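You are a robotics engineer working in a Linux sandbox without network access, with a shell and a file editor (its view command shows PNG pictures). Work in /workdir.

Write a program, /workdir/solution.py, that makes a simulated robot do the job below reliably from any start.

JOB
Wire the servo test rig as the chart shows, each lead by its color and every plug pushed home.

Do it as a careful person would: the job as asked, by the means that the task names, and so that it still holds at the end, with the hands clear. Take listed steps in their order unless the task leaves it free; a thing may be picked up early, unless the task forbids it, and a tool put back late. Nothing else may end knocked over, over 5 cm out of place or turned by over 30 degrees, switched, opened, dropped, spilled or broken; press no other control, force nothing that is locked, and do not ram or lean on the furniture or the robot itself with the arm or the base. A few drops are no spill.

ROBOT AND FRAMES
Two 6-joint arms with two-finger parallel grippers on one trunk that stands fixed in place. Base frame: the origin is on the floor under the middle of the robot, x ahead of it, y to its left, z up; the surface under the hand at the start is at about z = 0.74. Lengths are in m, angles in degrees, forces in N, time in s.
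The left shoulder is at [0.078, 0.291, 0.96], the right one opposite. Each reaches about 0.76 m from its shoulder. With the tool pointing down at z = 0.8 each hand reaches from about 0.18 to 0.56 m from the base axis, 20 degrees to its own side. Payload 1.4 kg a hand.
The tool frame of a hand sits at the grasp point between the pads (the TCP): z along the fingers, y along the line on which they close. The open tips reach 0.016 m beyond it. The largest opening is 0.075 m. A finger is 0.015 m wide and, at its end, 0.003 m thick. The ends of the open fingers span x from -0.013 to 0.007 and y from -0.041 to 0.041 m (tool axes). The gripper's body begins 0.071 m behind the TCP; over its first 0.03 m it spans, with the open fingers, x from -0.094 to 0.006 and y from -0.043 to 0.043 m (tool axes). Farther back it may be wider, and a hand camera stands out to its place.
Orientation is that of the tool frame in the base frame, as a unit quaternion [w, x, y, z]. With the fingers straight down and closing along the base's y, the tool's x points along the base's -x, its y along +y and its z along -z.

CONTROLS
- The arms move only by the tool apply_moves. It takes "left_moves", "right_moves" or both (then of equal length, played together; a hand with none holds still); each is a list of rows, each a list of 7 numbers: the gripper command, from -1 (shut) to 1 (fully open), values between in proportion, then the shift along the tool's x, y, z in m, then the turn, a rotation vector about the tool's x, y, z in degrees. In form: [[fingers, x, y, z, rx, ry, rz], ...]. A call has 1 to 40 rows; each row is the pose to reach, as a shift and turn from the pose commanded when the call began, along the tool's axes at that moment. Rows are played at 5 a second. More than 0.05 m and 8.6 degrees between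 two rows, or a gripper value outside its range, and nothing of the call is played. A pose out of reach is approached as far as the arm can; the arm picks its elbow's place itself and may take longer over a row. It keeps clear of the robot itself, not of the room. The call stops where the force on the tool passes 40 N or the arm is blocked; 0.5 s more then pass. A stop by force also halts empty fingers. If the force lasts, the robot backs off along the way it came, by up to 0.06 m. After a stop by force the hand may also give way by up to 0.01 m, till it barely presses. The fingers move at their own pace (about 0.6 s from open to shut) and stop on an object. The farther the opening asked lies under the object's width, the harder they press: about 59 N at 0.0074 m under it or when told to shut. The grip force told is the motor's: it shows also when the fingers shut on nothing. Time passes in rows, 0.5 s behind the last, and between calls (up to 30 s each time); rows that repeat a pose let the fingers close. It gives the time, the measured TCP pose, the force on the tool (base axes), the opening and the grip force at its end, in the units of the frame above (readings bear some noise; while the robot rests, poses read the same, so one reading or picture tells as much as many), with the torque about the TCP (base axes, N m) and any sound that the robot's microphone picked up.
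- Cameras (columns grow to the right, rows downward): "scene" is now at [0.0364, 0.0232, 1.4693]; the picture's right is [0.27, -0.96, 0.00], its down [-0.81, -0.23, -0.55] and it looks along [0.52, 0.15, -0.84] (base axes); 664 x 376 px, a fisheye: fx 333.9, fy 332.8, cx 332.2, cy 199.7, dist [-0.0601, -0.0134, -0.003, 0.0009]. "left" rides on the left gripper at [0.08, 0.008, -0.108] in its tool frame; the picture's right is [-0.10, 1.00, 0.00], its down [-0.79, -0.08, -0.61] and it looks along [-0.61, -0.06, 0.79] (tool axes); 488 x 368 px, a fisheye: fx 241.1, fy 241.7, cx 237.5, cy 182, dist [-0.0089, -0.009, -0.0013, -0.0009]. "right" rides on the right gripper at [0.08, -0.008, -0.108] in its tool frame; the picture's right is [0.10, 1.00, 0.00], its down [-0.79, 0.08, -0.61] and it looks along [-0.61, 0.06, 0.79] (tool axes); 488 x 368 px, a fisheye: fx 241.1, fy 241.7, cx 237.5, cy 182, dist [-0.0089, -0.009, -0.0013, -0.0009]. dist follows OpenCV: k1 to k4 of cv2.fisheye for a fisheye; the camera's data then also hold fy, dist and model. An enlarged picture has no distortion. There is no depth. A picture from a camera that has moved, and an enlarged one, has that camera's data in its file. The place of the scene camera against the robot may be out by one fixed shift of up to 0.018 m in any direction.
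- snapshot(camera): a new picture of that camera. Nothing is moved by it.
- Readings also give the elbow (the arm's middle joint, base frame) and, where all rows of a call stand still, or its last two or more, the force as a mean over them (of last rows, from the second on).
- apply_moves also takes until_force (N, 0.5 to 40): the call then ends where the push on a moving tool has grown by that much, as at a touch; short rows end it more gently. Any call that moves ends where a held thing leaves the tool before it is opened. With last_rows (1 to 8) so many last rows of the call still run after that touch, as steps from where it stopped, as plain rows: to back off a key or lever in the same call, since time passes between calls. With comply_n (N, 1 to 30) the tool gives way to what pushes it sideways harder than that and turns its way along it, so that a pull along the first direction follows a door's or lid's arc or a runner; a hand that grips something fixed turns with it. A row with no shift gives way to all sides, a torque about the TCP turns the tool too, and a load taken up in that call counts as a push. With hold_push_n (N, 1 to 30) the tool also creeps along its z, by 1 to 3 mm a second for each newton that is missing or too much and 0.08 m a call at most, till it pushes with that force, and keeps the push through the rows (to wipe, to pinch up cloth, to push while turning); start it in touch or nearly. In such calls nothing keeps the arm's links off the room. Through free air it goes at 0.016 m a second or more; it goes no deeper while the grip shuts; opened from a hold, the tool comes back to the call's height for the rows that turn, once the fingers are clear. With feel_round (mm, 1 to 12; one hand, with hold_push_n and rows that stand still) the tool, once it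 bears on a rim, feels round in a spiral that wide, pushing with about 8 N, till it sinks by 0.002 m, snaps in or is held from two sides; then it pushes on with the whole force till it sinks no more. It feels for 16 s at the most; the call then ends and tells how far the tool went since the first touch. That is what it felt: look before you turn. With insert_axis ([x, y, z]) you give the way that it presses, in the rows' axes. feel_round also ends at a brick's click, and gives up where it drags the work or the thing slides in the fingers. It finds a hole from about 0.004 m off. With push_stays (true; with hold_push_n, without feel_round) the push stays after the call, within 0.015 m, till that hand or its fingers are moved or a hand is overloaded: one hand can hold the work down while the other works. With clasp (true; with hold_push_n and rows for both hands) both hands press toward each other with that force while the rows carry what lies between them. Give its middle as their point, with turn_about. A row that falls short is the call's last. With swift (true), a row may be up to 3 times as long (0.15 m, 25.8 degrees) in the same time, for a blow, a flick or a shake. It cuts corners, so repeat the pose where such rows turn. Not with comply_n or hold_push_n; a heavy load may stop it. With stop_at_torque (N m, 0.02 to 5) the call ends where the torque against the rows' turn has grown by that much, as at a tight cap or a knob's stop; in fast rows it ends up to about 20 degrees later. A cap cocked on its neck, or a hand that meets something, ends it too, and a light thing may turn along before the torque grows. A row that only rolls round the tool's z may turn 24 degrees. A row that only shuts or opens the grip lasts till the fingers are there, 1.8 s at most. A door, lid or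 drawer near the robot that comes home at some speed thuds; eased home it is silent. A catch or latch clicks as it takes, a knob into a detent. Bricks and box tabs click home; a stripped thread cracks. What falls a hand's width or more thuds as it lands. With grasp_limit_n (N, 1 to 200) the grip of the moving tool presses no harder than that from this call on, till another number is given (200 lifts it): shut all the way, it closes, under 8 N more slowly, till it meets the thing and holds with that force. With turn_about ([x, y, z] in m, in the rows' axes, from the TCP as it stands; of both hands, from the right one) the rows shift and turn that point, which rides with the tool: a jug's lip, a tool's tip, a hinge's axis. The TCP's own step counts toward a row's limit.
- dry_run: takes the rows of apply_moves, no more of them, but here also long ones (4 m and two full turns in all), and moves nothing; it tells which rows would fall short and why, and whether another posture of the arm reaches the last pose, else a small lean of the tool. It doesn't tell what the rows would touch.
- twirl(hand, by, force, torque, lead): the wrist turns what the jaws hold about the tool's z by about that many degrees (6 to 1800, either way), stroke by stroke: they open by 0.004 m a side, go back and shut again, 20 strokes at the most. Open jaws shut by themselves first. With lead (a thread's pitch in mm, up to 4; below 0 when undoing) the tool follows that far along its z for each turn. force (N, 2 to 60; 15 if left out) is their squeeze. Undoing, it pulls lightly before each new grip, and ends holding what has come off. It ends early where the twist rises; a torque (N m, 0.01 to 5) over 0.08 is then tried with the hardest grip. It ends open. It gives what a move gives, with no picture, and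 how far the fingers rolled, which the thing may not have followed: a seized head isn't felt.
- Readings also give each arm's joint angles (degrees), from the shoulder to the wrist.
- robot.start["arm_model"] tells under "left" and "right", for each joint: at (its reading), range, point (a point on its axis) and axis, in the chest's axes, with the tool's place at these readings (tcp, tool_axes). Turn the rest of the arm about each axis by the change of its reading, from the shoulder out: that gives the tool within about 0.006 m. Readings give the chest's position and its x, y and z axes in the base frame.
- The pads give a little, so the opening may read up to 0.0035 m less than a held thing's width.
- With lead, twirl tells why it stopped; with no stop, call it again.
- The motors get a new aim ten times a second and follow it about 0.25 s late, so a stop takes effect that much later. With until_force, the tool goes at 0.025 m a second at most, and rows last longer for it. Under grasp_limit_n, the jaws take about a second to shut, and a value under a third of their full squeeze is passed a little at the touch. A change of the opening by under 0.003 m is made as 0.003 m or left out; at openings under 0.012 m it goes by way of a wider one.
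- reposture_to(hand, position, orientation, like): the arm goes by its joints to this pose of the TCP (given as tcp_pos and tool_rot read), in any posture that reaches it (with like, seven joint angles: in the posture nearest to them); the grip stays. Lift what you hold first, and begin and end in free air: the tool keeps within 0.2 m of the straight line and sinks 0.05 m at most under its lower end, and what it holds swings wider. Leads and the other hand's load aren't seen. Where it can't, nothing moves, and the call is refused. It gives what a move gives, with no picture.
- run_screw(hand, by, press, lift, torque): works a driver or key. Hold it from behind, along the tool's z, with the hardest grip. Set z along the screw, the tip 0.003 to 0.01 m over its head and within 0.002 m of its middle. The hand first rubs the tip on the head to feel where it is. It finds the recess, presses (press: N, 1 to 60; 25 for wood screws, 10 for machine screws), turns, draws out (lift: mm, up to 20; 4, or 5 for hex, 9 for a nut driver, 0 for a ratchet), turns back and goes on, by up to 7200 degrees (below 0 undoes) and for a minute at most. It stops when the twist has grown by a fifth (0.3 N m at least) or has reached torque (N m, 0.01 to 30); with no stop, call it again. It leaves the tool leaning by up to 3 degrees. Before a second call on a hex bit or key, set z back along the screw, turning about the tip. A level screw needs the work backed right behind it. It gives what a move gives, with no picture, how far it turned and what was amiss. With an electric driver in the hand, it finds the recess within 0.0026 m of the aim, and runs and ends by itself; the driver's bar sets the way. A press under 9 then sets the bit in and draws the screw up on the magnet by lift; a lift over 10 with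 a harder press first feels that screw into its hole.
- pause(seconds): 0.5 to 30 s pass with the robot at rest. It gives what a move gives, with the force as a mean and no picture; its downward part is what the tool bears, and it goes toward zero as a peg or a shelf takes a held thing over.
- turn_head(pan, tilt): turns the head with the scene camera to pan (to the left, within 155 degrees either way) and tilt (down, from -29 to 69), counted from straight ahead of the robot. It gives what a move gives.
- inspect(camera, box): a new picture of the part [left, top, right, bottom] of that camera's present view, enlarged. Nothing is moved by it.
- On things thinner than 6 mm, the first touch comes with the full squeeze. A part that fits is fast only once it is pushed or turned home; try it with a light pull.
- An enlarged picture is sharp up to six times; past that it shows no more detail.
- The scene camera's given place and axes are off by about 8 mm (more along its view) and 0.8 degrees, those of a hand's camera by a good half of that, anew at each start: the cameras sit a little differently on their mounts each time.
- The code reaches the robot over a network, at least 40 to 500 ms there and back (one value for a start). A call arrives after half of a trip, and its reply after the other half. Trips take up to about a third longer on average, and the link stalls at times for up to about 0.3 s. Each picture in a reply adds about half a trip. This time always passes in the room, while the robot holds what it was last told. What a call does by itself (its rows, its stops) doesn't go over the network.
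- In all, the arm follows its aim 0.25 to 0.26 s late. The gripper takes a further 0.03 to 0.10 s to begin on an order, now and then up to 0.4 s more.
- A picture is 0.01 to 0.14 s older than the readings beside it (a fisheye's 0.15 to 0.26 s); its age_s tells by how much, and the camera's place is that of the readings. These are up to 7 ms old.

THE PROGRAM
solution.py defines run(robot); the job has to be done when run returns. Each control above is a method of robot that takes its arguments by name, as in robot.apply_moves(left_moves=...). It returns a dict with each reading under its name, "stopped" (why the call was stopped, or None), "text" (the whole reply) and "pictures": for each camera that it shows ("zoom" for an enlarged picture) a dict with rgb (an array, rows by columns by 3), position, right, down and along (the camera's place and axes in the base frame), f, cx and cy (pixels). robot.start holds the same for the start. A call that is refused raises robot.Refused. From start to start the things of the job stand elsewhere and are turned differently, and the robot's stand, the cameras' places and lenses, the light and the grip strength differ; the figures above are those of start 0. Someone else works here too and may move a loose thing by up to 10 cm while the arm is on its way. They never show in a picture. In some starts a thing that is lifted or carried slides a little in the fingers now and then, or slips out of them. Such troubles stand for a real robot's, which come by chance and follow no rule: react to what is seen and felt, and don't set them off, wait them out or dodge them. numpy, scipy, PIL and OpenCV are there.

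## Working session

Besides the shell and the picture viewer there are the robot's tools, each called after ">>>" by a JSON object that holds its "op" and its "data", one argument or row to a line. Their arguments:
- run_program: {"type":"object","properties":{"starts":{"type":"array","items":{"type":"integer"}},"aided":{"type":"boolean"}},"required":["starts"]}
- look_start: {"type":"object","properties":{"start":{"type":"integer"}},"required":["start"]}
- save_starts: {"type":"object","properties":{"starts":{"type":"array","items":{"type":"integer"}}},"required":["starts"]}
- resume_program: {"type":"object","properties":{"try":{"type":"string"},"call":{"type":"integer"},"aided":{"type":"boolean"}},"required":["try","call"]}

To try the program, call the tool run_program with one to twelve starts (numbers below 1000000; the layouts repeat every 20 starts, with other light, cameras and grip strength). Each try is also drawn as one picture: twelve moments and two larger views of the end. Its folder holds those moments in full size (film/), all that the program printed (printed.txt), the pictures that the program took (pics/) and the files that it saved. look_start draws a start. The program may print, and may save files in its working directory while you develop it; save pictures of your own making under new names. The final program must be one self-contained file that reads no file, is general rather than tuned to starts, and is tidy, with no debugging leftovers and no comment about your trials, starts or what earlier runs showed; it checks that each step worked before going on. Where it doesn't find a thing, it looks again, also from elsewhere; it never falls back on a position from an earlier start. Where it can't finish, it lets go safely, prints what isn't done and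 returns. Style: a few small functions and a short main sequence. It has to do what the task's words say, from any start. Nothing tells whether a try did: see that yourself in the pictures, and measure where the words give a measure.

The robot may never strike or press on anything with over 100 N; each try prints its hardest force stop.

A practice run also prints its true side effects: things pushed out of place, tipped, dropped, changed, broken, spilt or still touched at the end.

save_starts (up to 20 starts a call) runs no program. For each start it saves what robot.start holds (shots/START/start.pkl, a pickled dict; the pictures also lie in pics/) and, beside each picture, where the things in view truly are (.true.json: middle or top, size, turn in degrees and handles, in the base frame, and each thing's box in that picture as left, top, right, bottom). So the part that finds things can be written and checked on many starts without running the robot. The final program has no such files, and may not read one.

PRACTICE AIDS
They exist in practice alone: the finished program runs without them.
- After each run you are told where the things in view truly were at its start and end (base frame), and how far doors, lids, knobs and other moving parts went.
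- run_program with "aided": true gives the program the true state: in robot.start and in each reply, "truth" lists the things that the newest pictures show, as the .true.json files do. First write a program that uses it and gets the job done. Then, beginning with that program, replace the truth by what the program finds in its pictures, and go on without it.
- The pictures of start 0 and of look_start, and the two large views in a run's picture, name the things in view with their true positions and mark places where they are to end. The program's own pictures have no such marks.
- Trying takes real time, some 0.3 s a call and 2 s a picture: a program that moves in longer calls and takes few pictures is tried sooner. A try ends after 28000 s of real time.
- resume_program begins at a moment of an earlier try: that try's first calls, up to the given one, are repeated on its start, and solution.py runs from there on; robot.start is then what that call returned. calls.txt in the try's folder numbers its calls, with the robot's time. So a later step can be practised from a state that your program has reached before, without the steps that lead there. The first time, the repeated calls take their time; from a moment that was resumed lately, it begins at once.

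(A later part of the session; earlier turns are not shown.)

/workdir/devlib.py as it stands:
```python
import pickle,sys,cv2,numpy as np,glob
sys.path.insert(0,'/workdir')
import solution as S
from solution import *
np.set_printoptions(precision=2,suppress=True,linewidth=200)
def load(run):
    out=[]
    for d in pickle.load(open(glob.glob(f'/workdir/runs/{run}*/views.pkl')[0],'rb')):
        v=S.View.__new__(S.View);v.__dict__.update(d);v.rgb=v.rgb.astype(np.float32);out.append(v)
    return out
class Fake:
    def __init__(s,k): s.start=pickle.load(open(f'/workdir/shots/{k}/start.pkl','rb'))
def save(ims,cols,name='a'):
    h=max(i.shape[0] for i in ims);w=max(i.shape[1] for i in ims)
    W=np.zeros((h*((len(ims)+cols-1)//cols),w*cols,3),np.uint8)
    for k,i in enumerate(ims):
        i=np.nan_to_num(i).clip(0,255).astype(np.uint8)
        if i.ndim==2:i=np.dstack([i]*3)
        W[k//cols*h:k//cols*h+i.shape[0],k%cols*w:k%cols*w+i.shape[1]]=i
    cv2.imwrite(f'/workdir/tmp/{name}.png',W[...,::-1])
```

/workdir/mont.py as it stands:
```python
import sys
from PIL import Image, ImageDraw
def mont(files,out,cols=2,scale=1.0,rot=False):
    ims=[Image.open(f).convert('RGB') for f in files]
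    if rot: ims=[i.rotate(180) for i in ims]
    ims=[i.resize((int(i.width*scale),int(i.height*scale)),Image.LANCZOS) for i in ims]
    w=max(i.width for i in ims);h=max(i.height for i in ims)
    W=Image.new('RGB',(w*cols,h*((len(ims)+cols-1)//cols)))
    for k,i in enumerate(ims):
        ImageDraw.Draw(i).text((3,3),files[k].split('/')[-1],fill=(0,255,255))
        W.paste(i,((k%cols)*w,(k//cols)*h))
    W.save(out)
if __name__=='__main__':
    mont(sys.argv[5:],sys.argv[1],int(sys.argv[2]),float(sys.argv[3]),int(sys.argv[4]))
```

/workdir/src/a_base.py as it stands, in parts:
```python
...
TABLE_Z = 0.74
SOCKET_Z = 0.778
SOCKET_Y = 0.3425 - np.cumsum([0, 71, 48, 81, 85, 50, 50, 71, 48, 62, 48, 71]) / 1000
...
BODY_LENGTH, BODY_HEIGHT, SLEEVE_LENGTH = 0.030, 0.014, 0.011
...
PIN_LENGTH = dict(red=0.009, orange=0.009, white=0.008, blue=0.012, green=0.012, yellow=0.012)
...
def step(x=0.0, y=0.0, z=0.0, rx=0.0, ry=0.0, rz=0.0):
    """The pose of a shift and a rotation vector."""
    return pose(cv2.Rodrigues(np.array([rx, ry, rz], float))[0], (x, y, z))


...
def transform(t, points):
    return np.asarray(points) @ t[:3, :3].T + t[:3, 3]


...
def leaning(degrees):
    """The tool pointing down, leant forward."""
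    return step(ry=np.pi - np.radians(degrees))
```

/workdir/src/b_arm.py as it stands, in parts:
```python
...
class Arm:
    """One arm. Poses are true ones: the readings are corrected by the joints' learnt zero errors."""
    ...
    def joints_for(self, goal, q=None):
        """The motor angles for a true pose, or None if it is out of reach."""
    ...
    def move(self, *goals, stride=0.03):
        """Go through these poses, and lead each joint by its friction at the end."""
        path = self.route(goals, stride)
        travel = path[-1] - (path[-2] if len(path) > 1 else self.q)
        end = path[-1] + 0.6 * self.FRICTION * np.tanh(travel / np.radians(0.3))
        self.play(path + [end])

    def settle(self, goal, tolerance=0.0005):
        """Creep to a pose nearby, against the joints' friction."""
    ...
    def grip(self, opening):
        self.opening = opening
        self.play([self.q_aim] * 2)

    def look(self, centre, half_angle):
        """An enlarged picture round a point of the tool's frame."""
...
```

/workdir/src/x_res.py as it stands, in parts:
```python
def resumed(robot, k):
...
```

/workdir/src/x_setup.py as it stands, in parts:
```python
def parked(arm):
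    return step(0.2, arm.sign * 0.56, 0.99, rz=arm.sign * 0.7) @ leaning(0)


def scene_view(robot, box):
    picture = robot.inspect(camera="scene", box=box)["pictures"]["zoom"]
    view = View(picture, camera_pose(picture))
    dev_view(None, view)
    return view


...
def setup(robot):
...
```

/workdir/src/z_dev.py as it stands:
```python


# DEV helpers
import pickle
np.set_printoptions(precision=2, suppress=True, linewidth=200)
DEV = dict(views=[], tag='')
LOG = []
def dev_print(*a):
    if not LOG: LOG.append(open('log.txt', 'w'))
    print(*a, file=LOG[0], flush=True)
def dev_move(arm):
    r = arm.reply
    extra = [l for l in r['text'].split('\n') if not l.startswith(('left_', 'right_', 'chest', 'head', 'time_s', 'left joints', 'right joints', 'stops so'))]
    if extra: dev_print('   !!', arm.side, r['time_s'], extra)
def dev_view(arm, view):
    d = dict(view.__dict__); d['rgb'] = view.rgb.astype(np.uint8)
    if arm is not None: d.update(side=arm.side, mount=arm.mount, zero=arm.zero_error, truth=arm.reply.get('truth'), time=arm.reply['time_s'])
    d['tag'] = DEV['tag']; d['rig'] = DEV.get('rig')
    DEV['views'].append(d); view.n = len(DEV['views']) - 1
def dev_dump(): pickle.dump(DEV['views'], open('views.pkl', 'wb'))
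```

```bash
cd /workdir
head -c 1500 runs/011_start0/printed.txt; python3 mont.py tmp/a.png 3 1 1 $(ls runs/011_start0/pics/*_zoom.png | sed -n '2p;4p;5p;8p;9p;10p')
```

```text
3.72 times; it has an f, cx and cy of its own
start t 372.1 tool [ 496.9 -176.5  786.7] lag [0. 0. 0. 0. 0. 0.] F [-0.9  1.   2.2] [0.502, -0.175, 0.776] 90 stopped in row 3 (right hand): the arm was blocked; the commanded pose is now the measured one []
ramp14 t 374.5 tool [ 497.  -176.4  786.8] lag [0. 0. 0. 0. 0. 0.] F [-1.3  0.9  3.5] [0.502, -0.175, 0.776] 90 stopped in row 5 (right hand): the arm was blocked; the commanded pose is now the measured one []
  relax t 375.6 tool [ 495.9 -176.2  786.4] lag [-0.1  0.1 -0.1 -0.   0.   0. ] F [-0.7 -0.4  0.6] [0.502, -0.175, 0.776] 90 None []
ramp17 t 378.2 tool [ 497.3 -176.7  786.9] lag [0. 0. 0. 0. 0. 0.] F [-2.   1.8  4. ] [0.502, -0.175, 0.776] 90 stopped in row 6 (right hand): the arm was blocked; the commanded pose is now the measured one []
  relax t 379.3 tool [ 496.1 -175.8  786.4] lag [-0.1 -0.  -0.  -0.1  0.  -0. ] F [0.6 0.1 2. ] [0.502, -0.175, 0.776] 90 None []
ramp20 t 382.3 tool [ 497.7 -176.6  787. ] lag [0. 0. 0. 0. 0. 0.] F [-0.3  0.7  2.3] [0.503, -0.175, 0.776] 90 stopped in row 8 (right hand): the arm was blocked; the commanded pose is now the measured one []
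  relax t 383.3 tool [ 496.4 -175.8  786.4] lag [-0.1  0.  -0.1  0.1  0.1  0. ] F [-1.   0.5  0.3] [0.503, -0.175, 0.776] 90 None []
ramp25 t 386.5 tool [ 501.4 -176.9  787.6] lag [0. 0. 0. 0. 0. 0.] F [-0.6  1.6  0.4] [0.506, -0.176, 0.776] 91 stopped in row 10 (right hand): the arm was blocked (hand on something outside); the commanded pose is now 
```

View /workdir/tmp/a.png

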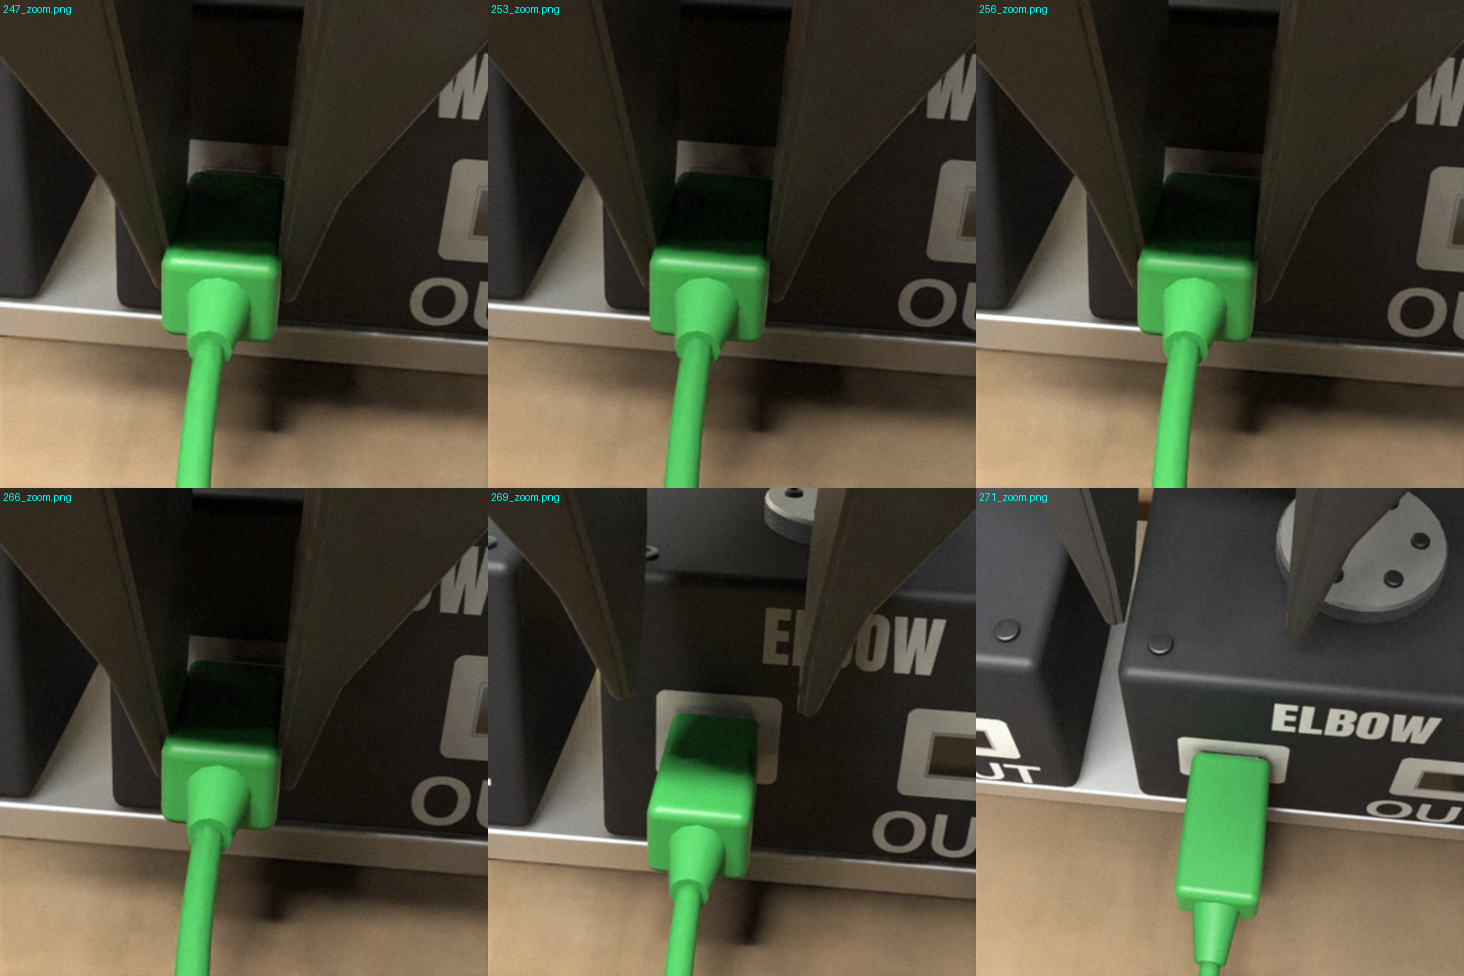

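```bash
cd /workdir && sed -i 's/SOCKET_Z = 0.778/SOCKET_Z = 0.776/' src/a_base.py && python3 - <<'E'
import sys,json; sys.path.insert(0,'/workdir')
from devlib import *
t=json.load(open('shots/0/pics/000_scene.true.json'))
for x in (t if isinstance(t,list) else t.get('things',t)):
    if 'plug' not in x['name']: print({k:v for k,v in x.items() if k!='box'})
a=Arm(Fake(0),'right')
def ok(p):
    q0=a.q.copy(); 
    for j6 in (0,1.5,-1.5):
        q=q0.copy(); q[5]+=j6
        if a.joints_for(p,q) is not None: return True
    return False
for name,z,lean,yaws in (('socket',0.788,30,[0]),('socket',0.788,25,[0]),('table',0.76,30,[-135,-90,-45,0,45,90,135]),('high',1.1,60,[-90,0,90]),('mid',0.97,30,[-90,0,90])):
  for yaw in yaws:
    out=[]
    for x in ((0.48,0.5,0.52) if name=='socket' else (0.27,0.35,0.45)):
        ys=[y for y in np.arange(-0.8,0.5,0.02) if ok(step(x,y,z,rz=np.radians(yaw))@leaning(lean))]
        out.append('x%.2f: %s'%(x,'%.2f..%.2f(%d)'%(ys[0],ys[-1],round((ys[-1]-ys[0])/.02+1-len(ys))) if ys else '-'))
    print(name,lean,yaw,out)
E
```

```text
{'name': 'red lead', 'centre': [0.355, 0.222, 0.748], 'corners': [[0.299, 0.224, 0.749], [0.329, 0.174, 0.742], [0.438, 0.226, 0.747], [0.404, 0.285, 0.747]], 'top_z': 0.758}
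{'name': 'orange lead', 'centre': [0.37, -0.027, 0.743], 'corners': [[0.313, -0.005, 0.742], [0.315, -0.047, 0.742], [0.447, -0.058, 0.747], [0.445, 0.01, 0.747]], 'top_z': 0.747}
{'name': 'white lead', 'centre': [0.321, -0.261, 0.743], 'corners': [[0.268, -0.28, 0.742], [0.395, -0.297, 0.747], [0.397, -0.229, 0.747], [0.278, -0.229, 0.742]], 'top_z': 0.747}
{'name': 'blue lead', 'centre': [0.247, 0.269, 0.743], 'corners': [[0.188, 0.272, 0.741], [0.199, 0.233, 0.742], [0.329, 0.256, 0.747], [0.311, 0.321, 0.747]], 'top_z': 0.747}
{'name': 'green lead', 'centre': [0.305, -0.17, 0.743], 'corners': [[0.255, -0.147, 0.742], [0.256, -0.196, 0.742], [0.384, -0.195, 0.747], [0.377, -0.128, 0.747]], 'top_z': 0.747}
{'name': 'yellow lead', 'centre': [0.3, 0.074, 0.743], 'corners': [[0.24, 0.068, 0.742], [0.26, 0.032, 0.742], [0.384, 0.08, 0.747], [0.351, 0.14, 0.747]], 'top_z': 0.747}
socket 30 0 ['x0.48: -0.70..0.10(0)', 'x0.50: -0.68..0.08(0)', 'x0.52: -0.66..0.06(0)']
socket 25 0 ['x0.48: -0.68..0.08(0)', 'x0.50: -0.66..0.06(0)', 'x0.52: -0.64..0.04(0)']
table 30 -135 ['x0.27: -0.80..-0.44(0)', 'x0.35: -0.76..-0.48(0)', 'x0.45: -0.64..-0.52(0)']
table 30 -90 ['x0.27: -0.80..-0.28(0)', 'x0.35: -0.80..-0.24(0)', 'x0.45: -0.74..-0.20(0)']
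table 30 -45 ['x0.27: -0.80..0.06(4)', 'x0.35: -0.80..0.12(0)', 'x0.45: -0.76..0.06(0)']
table 30 0 ['x0.27: -0.80..0.22(9)', 'x0.35: -0.78..0.18(0)', 'x0.45: -0.74..0.14(0)']
table 30 45 ['x0.27: -0.66..0.26(4)', 'x0.35: -0.72..0.24(0)', 'x0.45: -0.66..0.16(0)']
table 30 90 ['x0.27: -0.32..0.26(0)', 'x0.35: -0.36..0.22(0)', 'x0.45: -0.40..0.14(0)']
table 30 135 ['x0.27: -0.16..0.22(0)', 'x0.35: -0.12..0.16(0)', 'x0.45: -0.08..0.04(0)']
high 60 -90 ['x0.27: -0.80..-0.46(0)', 'x0.35: -0.80..-0.46(0)', 'x0.45: -0.70..-0.50(0)']
high 60 0 ['x0.27: -0.70..0.10(0)', 'x0.35: -0.72..0.12(0)', 'x0.45: -0.68..0.08(0)']
high 60 90 ['x0.27: -0.14..0.26(0)', 'x0.35: -0.14..0.22(0)', 'x0.45: -0.10..0.10(0)']
mid 30 -90 ['x0.27: -0.80..-0.28(0)', 'x0.35: -0.76..-0.26(0)', 'x0.45: -0.64..-0.32(0)']
mid 30 0 ['x0.27: -0.74..0.14(0)', 'x0.35: -0.72..0.12(0)', 'x0.45: -0.66..0.06(0)']
mid 30 90 ['x0.27: -0.32..0.20(0)', 'x0.35: -0.34..0.16(0)', 'x0.45: -0.28..0.04(0)']
```

```bash
cd /workdir
cat > src/x_carry.py <<'E'

def plugs(robot, colour):
    tr = robot.inspect(camera='scene', box=[140, 60, 520, 330])['truth']
    ts = sorted([t for t in tr if t['name'] == colour + ' plug'], key=lambda t: -t['centre'][1])
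    print(colour, [(t['centre'], t['yaw'] + 90, t['tilt']) for t in ts])
    return [step(*t['centre'], rz=np.radians(t['yaw'] + 90)) for t in ts]


def run(robot):
    try:
        arms, rig = setup(robot)
        L, R = arms
        hold = step(-0.009, 0, 0.012) @ leaning(30)
        def pick(arm, plug):
            arm.opening = 0.036
            arm.move(step(z=0.1) @ plug @ hold, step(z=0.03) @ plug @ hold)
            arm.look((0, 0, 0.03), 22)
            arm.move(step(z=0.004) @ plug @ hold, stride=0.01)
            arm.settle(plug @ hold, 0.001)
            arm.grip(0); arm.look((0, 0, 0.008), 15)
        def put(arm, plug):
            arm.move(step(z=0.02) @ plug @ hold, step(z=0.002) @ plug @ hold, stride=0.02)
            arm.grip(0.03)
            arm.move(step(z=0.1) @ plug @ hold, parked(arm))
        P = lambda x, y, z, yaw=0, pitch=0: step(x, y, z, rz=np.radians(yaw)) @ step(ry=-np.radians(pitch))
        p = plugs(robot, 'white')[0]
        pick(R, p)
        R.move(P(0.38, -0.24, 0.9, 0, 15) @ hold); plugs(robot, 'white')
        R.move(P(0.36, -0.25, 1.0, 0, 30) @ hold); plugs(robot, 'white')
        R.move(P(0.36, -0.25, 1.12, 0, 35) @ hold); plugs(robot, 'white'); R.look((0.1, 0, 0.03), 35)
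        R.move(P(0.32, -0.1, 1.12, 80, 35) @ hold, stride=0.02); plugs(robot, 'white'); R.look((0.1, 0, 0.03), 35)
        R.move(P(0.32, 0.0, 1.0, 80, 20) @ hold, stride=0.02); plugs(robot, 'white')
        R.move(P(0.32, 0.1, 0.85, 60, 0) @ hold, stride=0.02); plugs(robot, 'white')
        put(R, P(0.35, 0.12, 0.747, 0)); plugs(robot, 'white')
        p = plugs(robot, 'blue')[0]
        pick(L, p)
        L.move(P(0.35, 0.3, 0.97, -20, 15) @ hold); plugs(robot, 'blue')
        L.move(P(0.35, 0.15, 1.0, -60, 20) @ hold); plugs(robot, 'blue')
        L.move(P(0.35, 0.0, 1.0, -60, 20) @ hold); plugs(robot, 'blue')
        L.move(P(0.40, -0.1, 0.85, -30, 0) @ hold); plugs(robot, 'blue')
        put(L, P(0.42, -0.1, 0.747, 0)); plugs(robot, 'blue')
        p = plugs(robot, 'green')[1]
        pick(R, p)
        R.move(P(0.40, -0.2, 0.8, 0) @ hold, P(0.42, -0.3, 0.8, 0) @ hold); plugs(robot, 'green')
        R.move(P(0.42, -0.4, 0.8, 0) @ hold); plugs(robot, 'green')
        put(R, P(0.42, -0.45, 0.747, 0)); plugs(robot, 'green')
    finally:
        dev_dump()
E
cat src/a_base.py src/b_arm.py src/c_view.py src/d_cal.py src/z_dev.py src/x_setup.py src/x_carry.py > solution.py
```

```text
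(no output)
```

>>> {"op": "run_program", "data": {
  "starts": [0],
  "aided": true
}}

```text
start 0: the program ran to its end; ended at 156 s after 87 calls; force stops 0; side effects: none; picture: runs/012_start0/film.png
truly, at the start (base frame, m): red lead middle [0.355, 0.222, 0.748]; red plug middle [0.423, 0.296, 0.747], turned -60.0 degrees; red plug middle [0.457, 0.238, 0.747], turned -60.0 degrees; orange lead middle [0.37, -0.027, 0.743]; orange plug middle [0.468, 0.011, 0.747], turned -88.0 degrees; orange plug middle [0.47, -0.057, 0.747], turned -88.0 degrees; white lead middle [0.321, -0.261, 0.743]; white plug middle [0.419, -0.229, 0.747], turned -91.0 degrees; white plug middle [0.418, -0.297, 0.747], turned -91.0 degrees; blue lead middle [0.247, 0.269, 0.743]; blue plug middle [0.335, 0.328, 0.747], turned -75.0 degrees; blue plug middle [0.352, 0.262, 0.747], turned -75.0 degrees; green lead middle [0.305, -0.17, 0.743]; green plug middle [0.401, -0.125, 0.747], turned -84.0 degrees; green plug middle [0.408, -0.193, 0.747], turned -84.0 degrees; yellow lead middle [0.3, 0.074, 0.743]
truly, at the end (base frame, m): red lead middle [0.359, 0.211, 0.747]; red plug middle [0.424, 0.288, 0.747], turned -56.0 degrees; red plug middle [0.458, 0.237, 0.747], turned -57.0 degrees; orange lead middle [0.37, -0.027, 0.743]; orange plug middle [0.468, 0.011, 0.747], turned -88.0 degrees; orange plug middle [0.47, -0.057, 0.747], turned -88.0 degrees; white lead middle [0.228, 0.057, 0.742]; white plug middle [0.348, 0.119, 0.747], turned -84.0 degrees; white plug middle [0.26, -0.076, 0.747], turned -147.0 degrees; blue lead middle [0.378, 0.038, 0.75]; blue plug middle [0.417, -0.106, 0.747], turned -119.0 degrees; blue plug middle [0.355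, 0.208, 0.749], turned 6.0 degrees; green lead middle [0.317, -0.36, 0.743]; green plug middle [0.377, -0.234, 0.747], turned -38.0 degrees; green plug middle [0.423, -0.437, 0.747], turned -105.0 degrees; yellow lead middle [0.301, 0.076, 0.743]
white [([0.419, -0.229, 0.747], -1.0, 90), ([0.418, -0.297, 0.747], -1.0, 90)]
white [([0.384, -0.235, 0.902], 0.0, 105), ([0.416, -0.309, 0.748], -46.0, 90)]
white [([0.36, -0.243, 0.999], 1.0, 120), ([0.386, -0.301, 0.754], 236.0, 68)]
white [([0.358, -0.243, 1.112], 1.0, 123), ([0.317, -0.257, 0.78], 188.0, 7)]
white [([0.321, -0.1, 1.113], 79.0, 123), ([0.314, -0.147, 0.782], 266.0, 4)]
white [([0.318, 0.002, 1.003], 80.0, 109), ([0.282, -0.112, 0.763], -36.0, 27)]
white [([0.316, 0.099, 0.848], 61.0, 89), ([0.287, -0.089, 0.754], 39.0, 56)]
white [([0.348, 0.119, 0.747], 5.0, 89), ([0.26, -0.076, 0.747], -57.0, 90)]
blue [([0.335, 0.328, 0.747], 15.0, 90), ([0.352, 0.262, 0.747], 15.0, 90)]
blue [([0.346, 0.301, 0.966], -19.0, 104), ([0.352, 0.262, 0.747], 15.0, 90)]
blue [([0.354, 0.261, 0.759], 255.0, 57), ([0.351, 0.154, 0.998], -57.0, 109)]
blue [([0.361, 0.25, 0.759], 177.0, 58), ([0.347, 0.004, 0.993], -59.0, 108)]
blue [([0.356, 0.207, 0.749], 96.0, 81), ([0.409, -0.094, 0.845], -29.0, 90)]
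blue [([0.355, 0.208, 0.749], 96.0, 80), ([0.417, -0.106, 0.747], -29.0, 89)]
green [([0.4, -0.127, 0.747], 2.0, 90), ([0.409, -0.192, 0.747], 7.0, 90)]
green [([0.404, -0.138, 0.747], 30.0, 90), ([0.419, -0.288, 0.797], 1.0, 90)]
green [([0.381, -0.216, 0.747], 47.0, 90), ([0.419, -0.389, 0.798], 1.0, 91)]
green [([0.377, -0.234, 0.747], 52.0, 90), ([0.423, -0.437, 0.747], -15.0, 90)]
```

View /workdir/runs/012_start0/film.png

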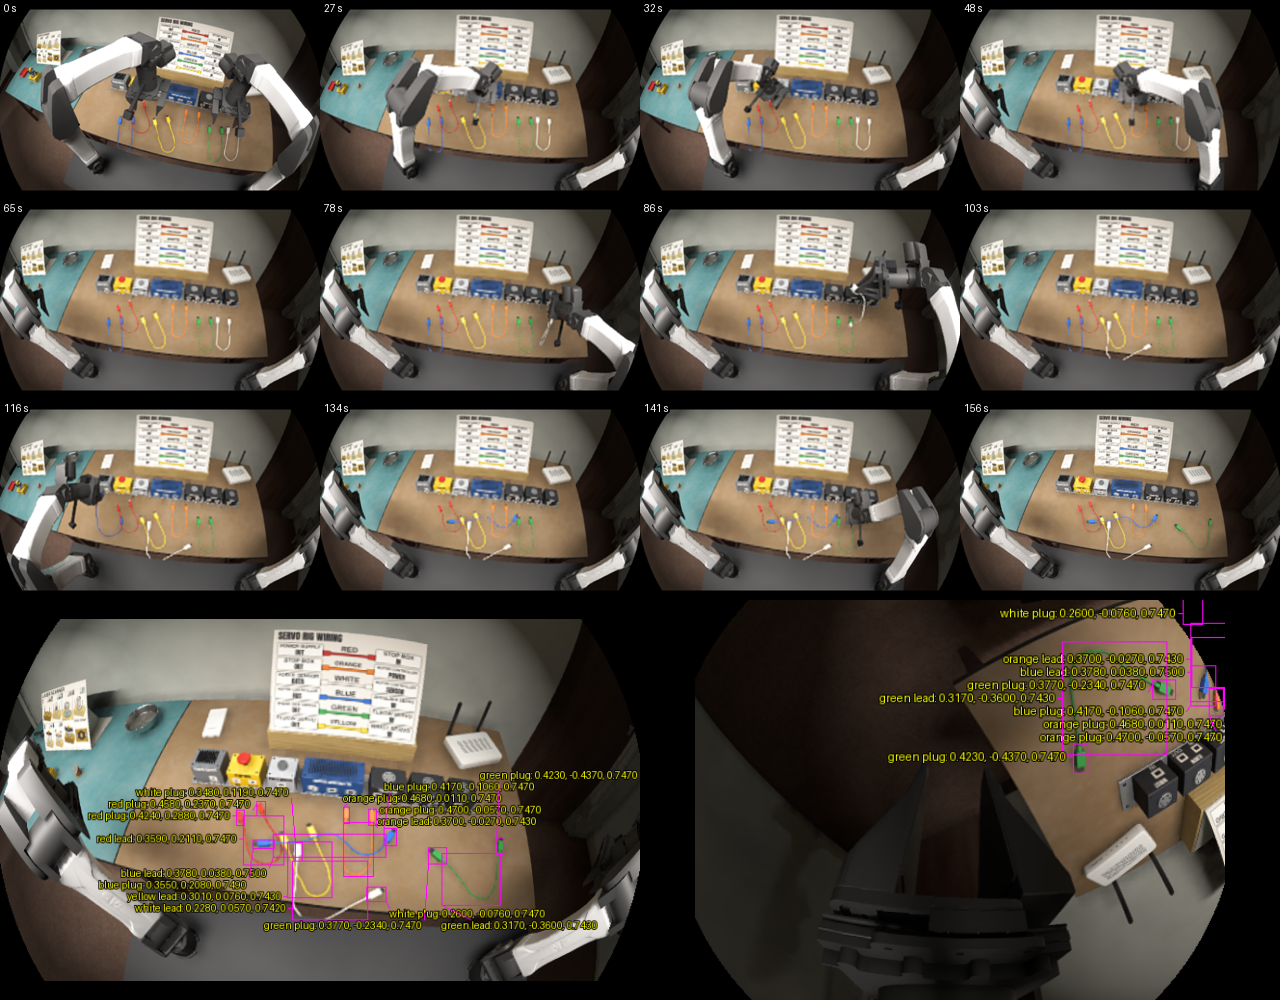

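```bash
cd /workdir && python3 - <<'E'
import glob,json
from PIL import Image
fs=[f for f in sorted(glob.glob('runs/012_start0/pics/*_zoom.png')) if Image.open(f).width>600]
print(len(fs))
sel=[fs[i] for i in (2,3,4,6,7,8,11,12,14,16,17,18)]
W=Image.new('RGB',(600*3,290*4))
for k,f in enumerate(sel): W.paste(Image.open(f).crop((40,240,640,530)),(k%3*600,k//3*290))
W.save('tmp/a.png')
E
```

```text
19
```

View /workdir/tmp/a.png

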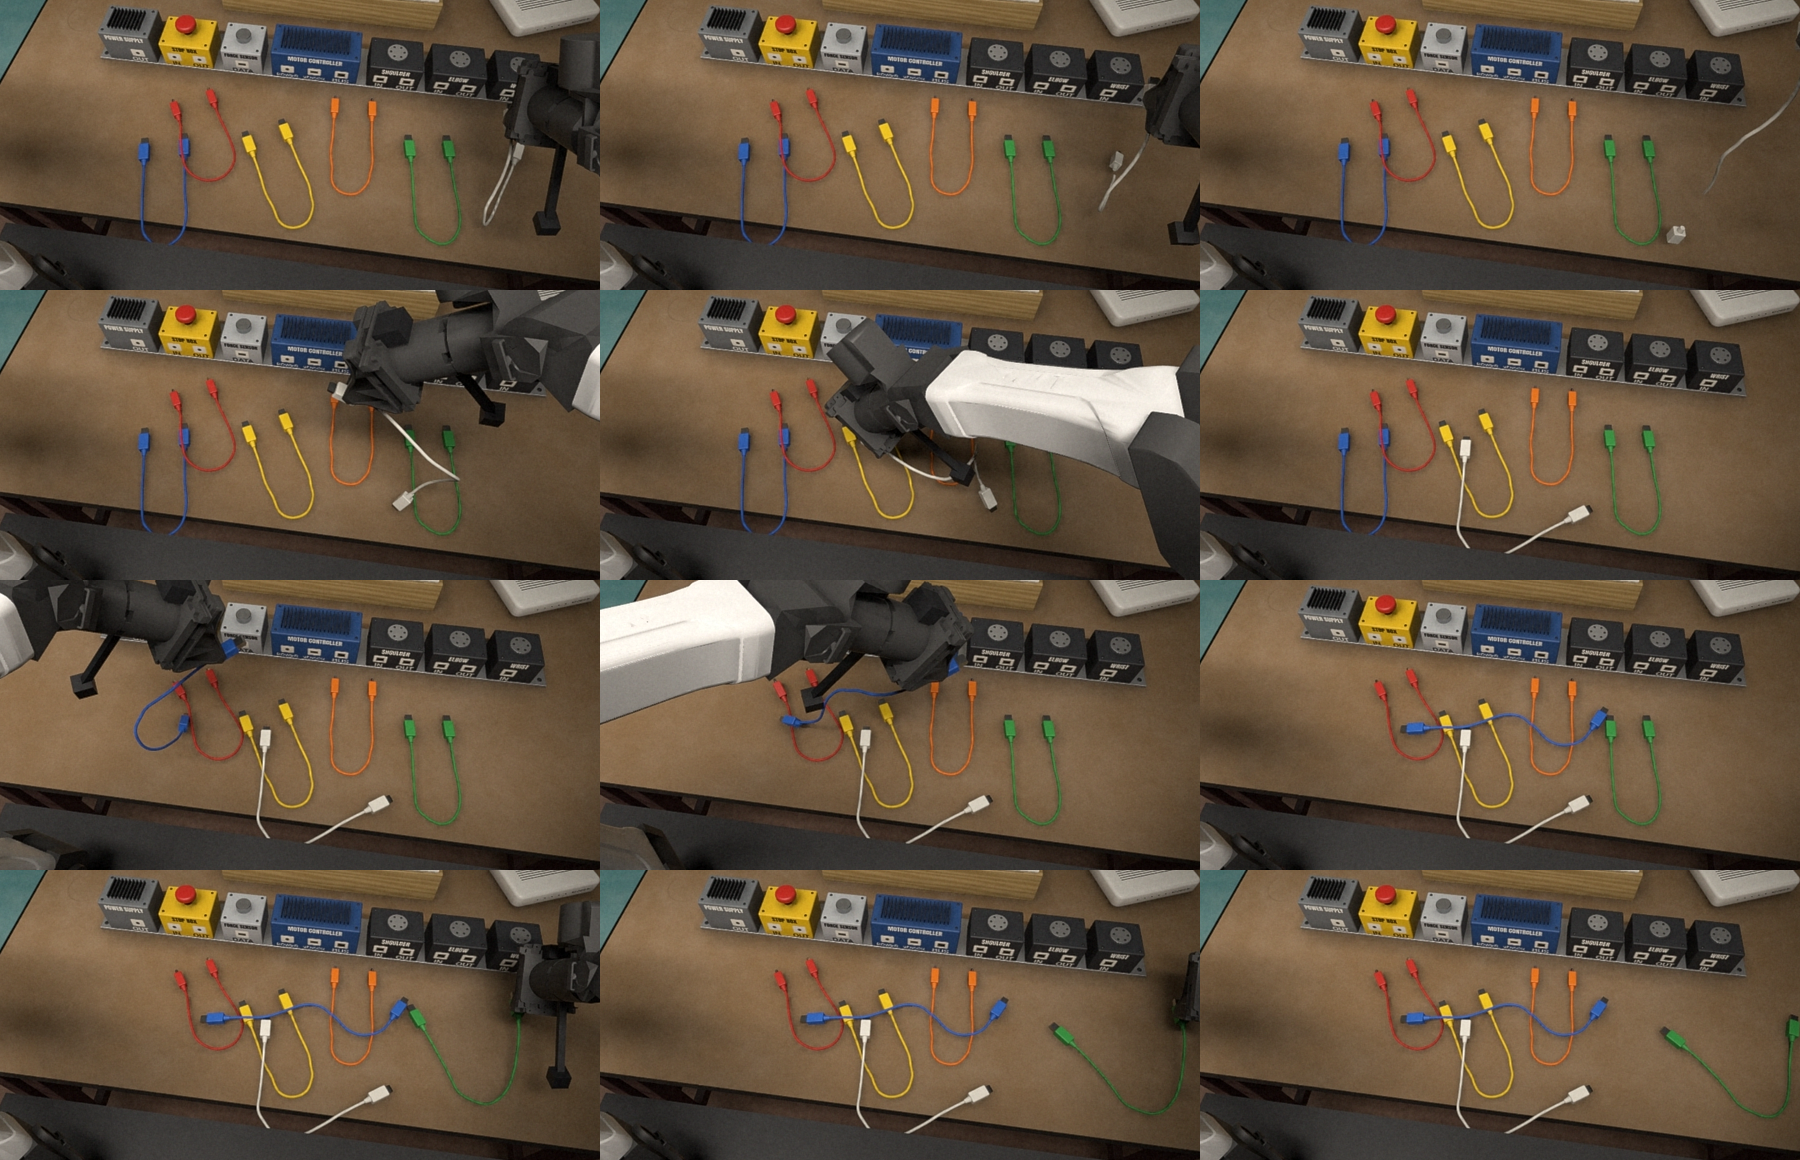

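```bash
cd /workdir
cat > src/x_data.py <<'E'

def run(robot):
    try:
        DEV['tag'] = 'setup'
        arms, rig = setup(robot)
        DEV['tag'] = 'scene'
        robot.turn_head(pan=float(np.degrees(np.arctan2(rig[1, 3], 0.4))) * 0.5, tilt=62)
        for box in ([110, 50, 554, 350], [110, 90, 330, 310], [222, 90, 442, 310], [334, 90, 554, 310]):
            scene_view(robot, box)
        L, R = arms
        hold = step(-0.009, 0, 0.014) @ leaning(30)
        rng = np.random.default_rng(int(abs(rig[1, 3]) * 1e6))
        ts = [t for t in robot.start['truth'] if t['name'].endswith('plug')]
        whites = [t for t in ts if t['name'] == 'white plug']
        for t in [whites[0]] + [ts[i] for i in rng.choice(len(ts), 2, replace=False)]:
            colour = t['name'].split()[0]
            plug = step(*t['centre'], rz=np.radians(t['yaw'] + 90)) @ step(x=(SLEEVE_LENGTH - PIN_LENGTH[colour]) / 2)
            arm = L if plug[1, 3] > 0 else R
            arm.opening = 0.04
            try:
                DEV['tag'] = 'over ' + colour
                arm.move(step(z=0.15) @ plug @ hold, step(z=0.05) @ plug @ hold @ step(ry=np.radians(20)))
                arm.look(transform(inv(arm.tool), plug[:3, 3]), 20)
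                arm.move(step(z=0.02) @ plug @ hold, stride=0.01)
                DEV['tag'] = 'near ' + colour
                arm.look(transform(inv(arm.tool), plug[:3, 3]), 15)
                arm.move(step(z=0.15) @ plug @ hold, parked(arm))
            except Setback as e:
                print(e)
    finally:
        dev_dump()
E
sed -i "s/    dev_view(None, view)/    dev_view(None, view)/" src/x_setup.py
cat src/a_base.py src/b_arm.py src/c_view.py src/d_cal.py src/z_dev.py src/x_setup.py src/x_data.py > solution.py; nproc
```

```text
2
```

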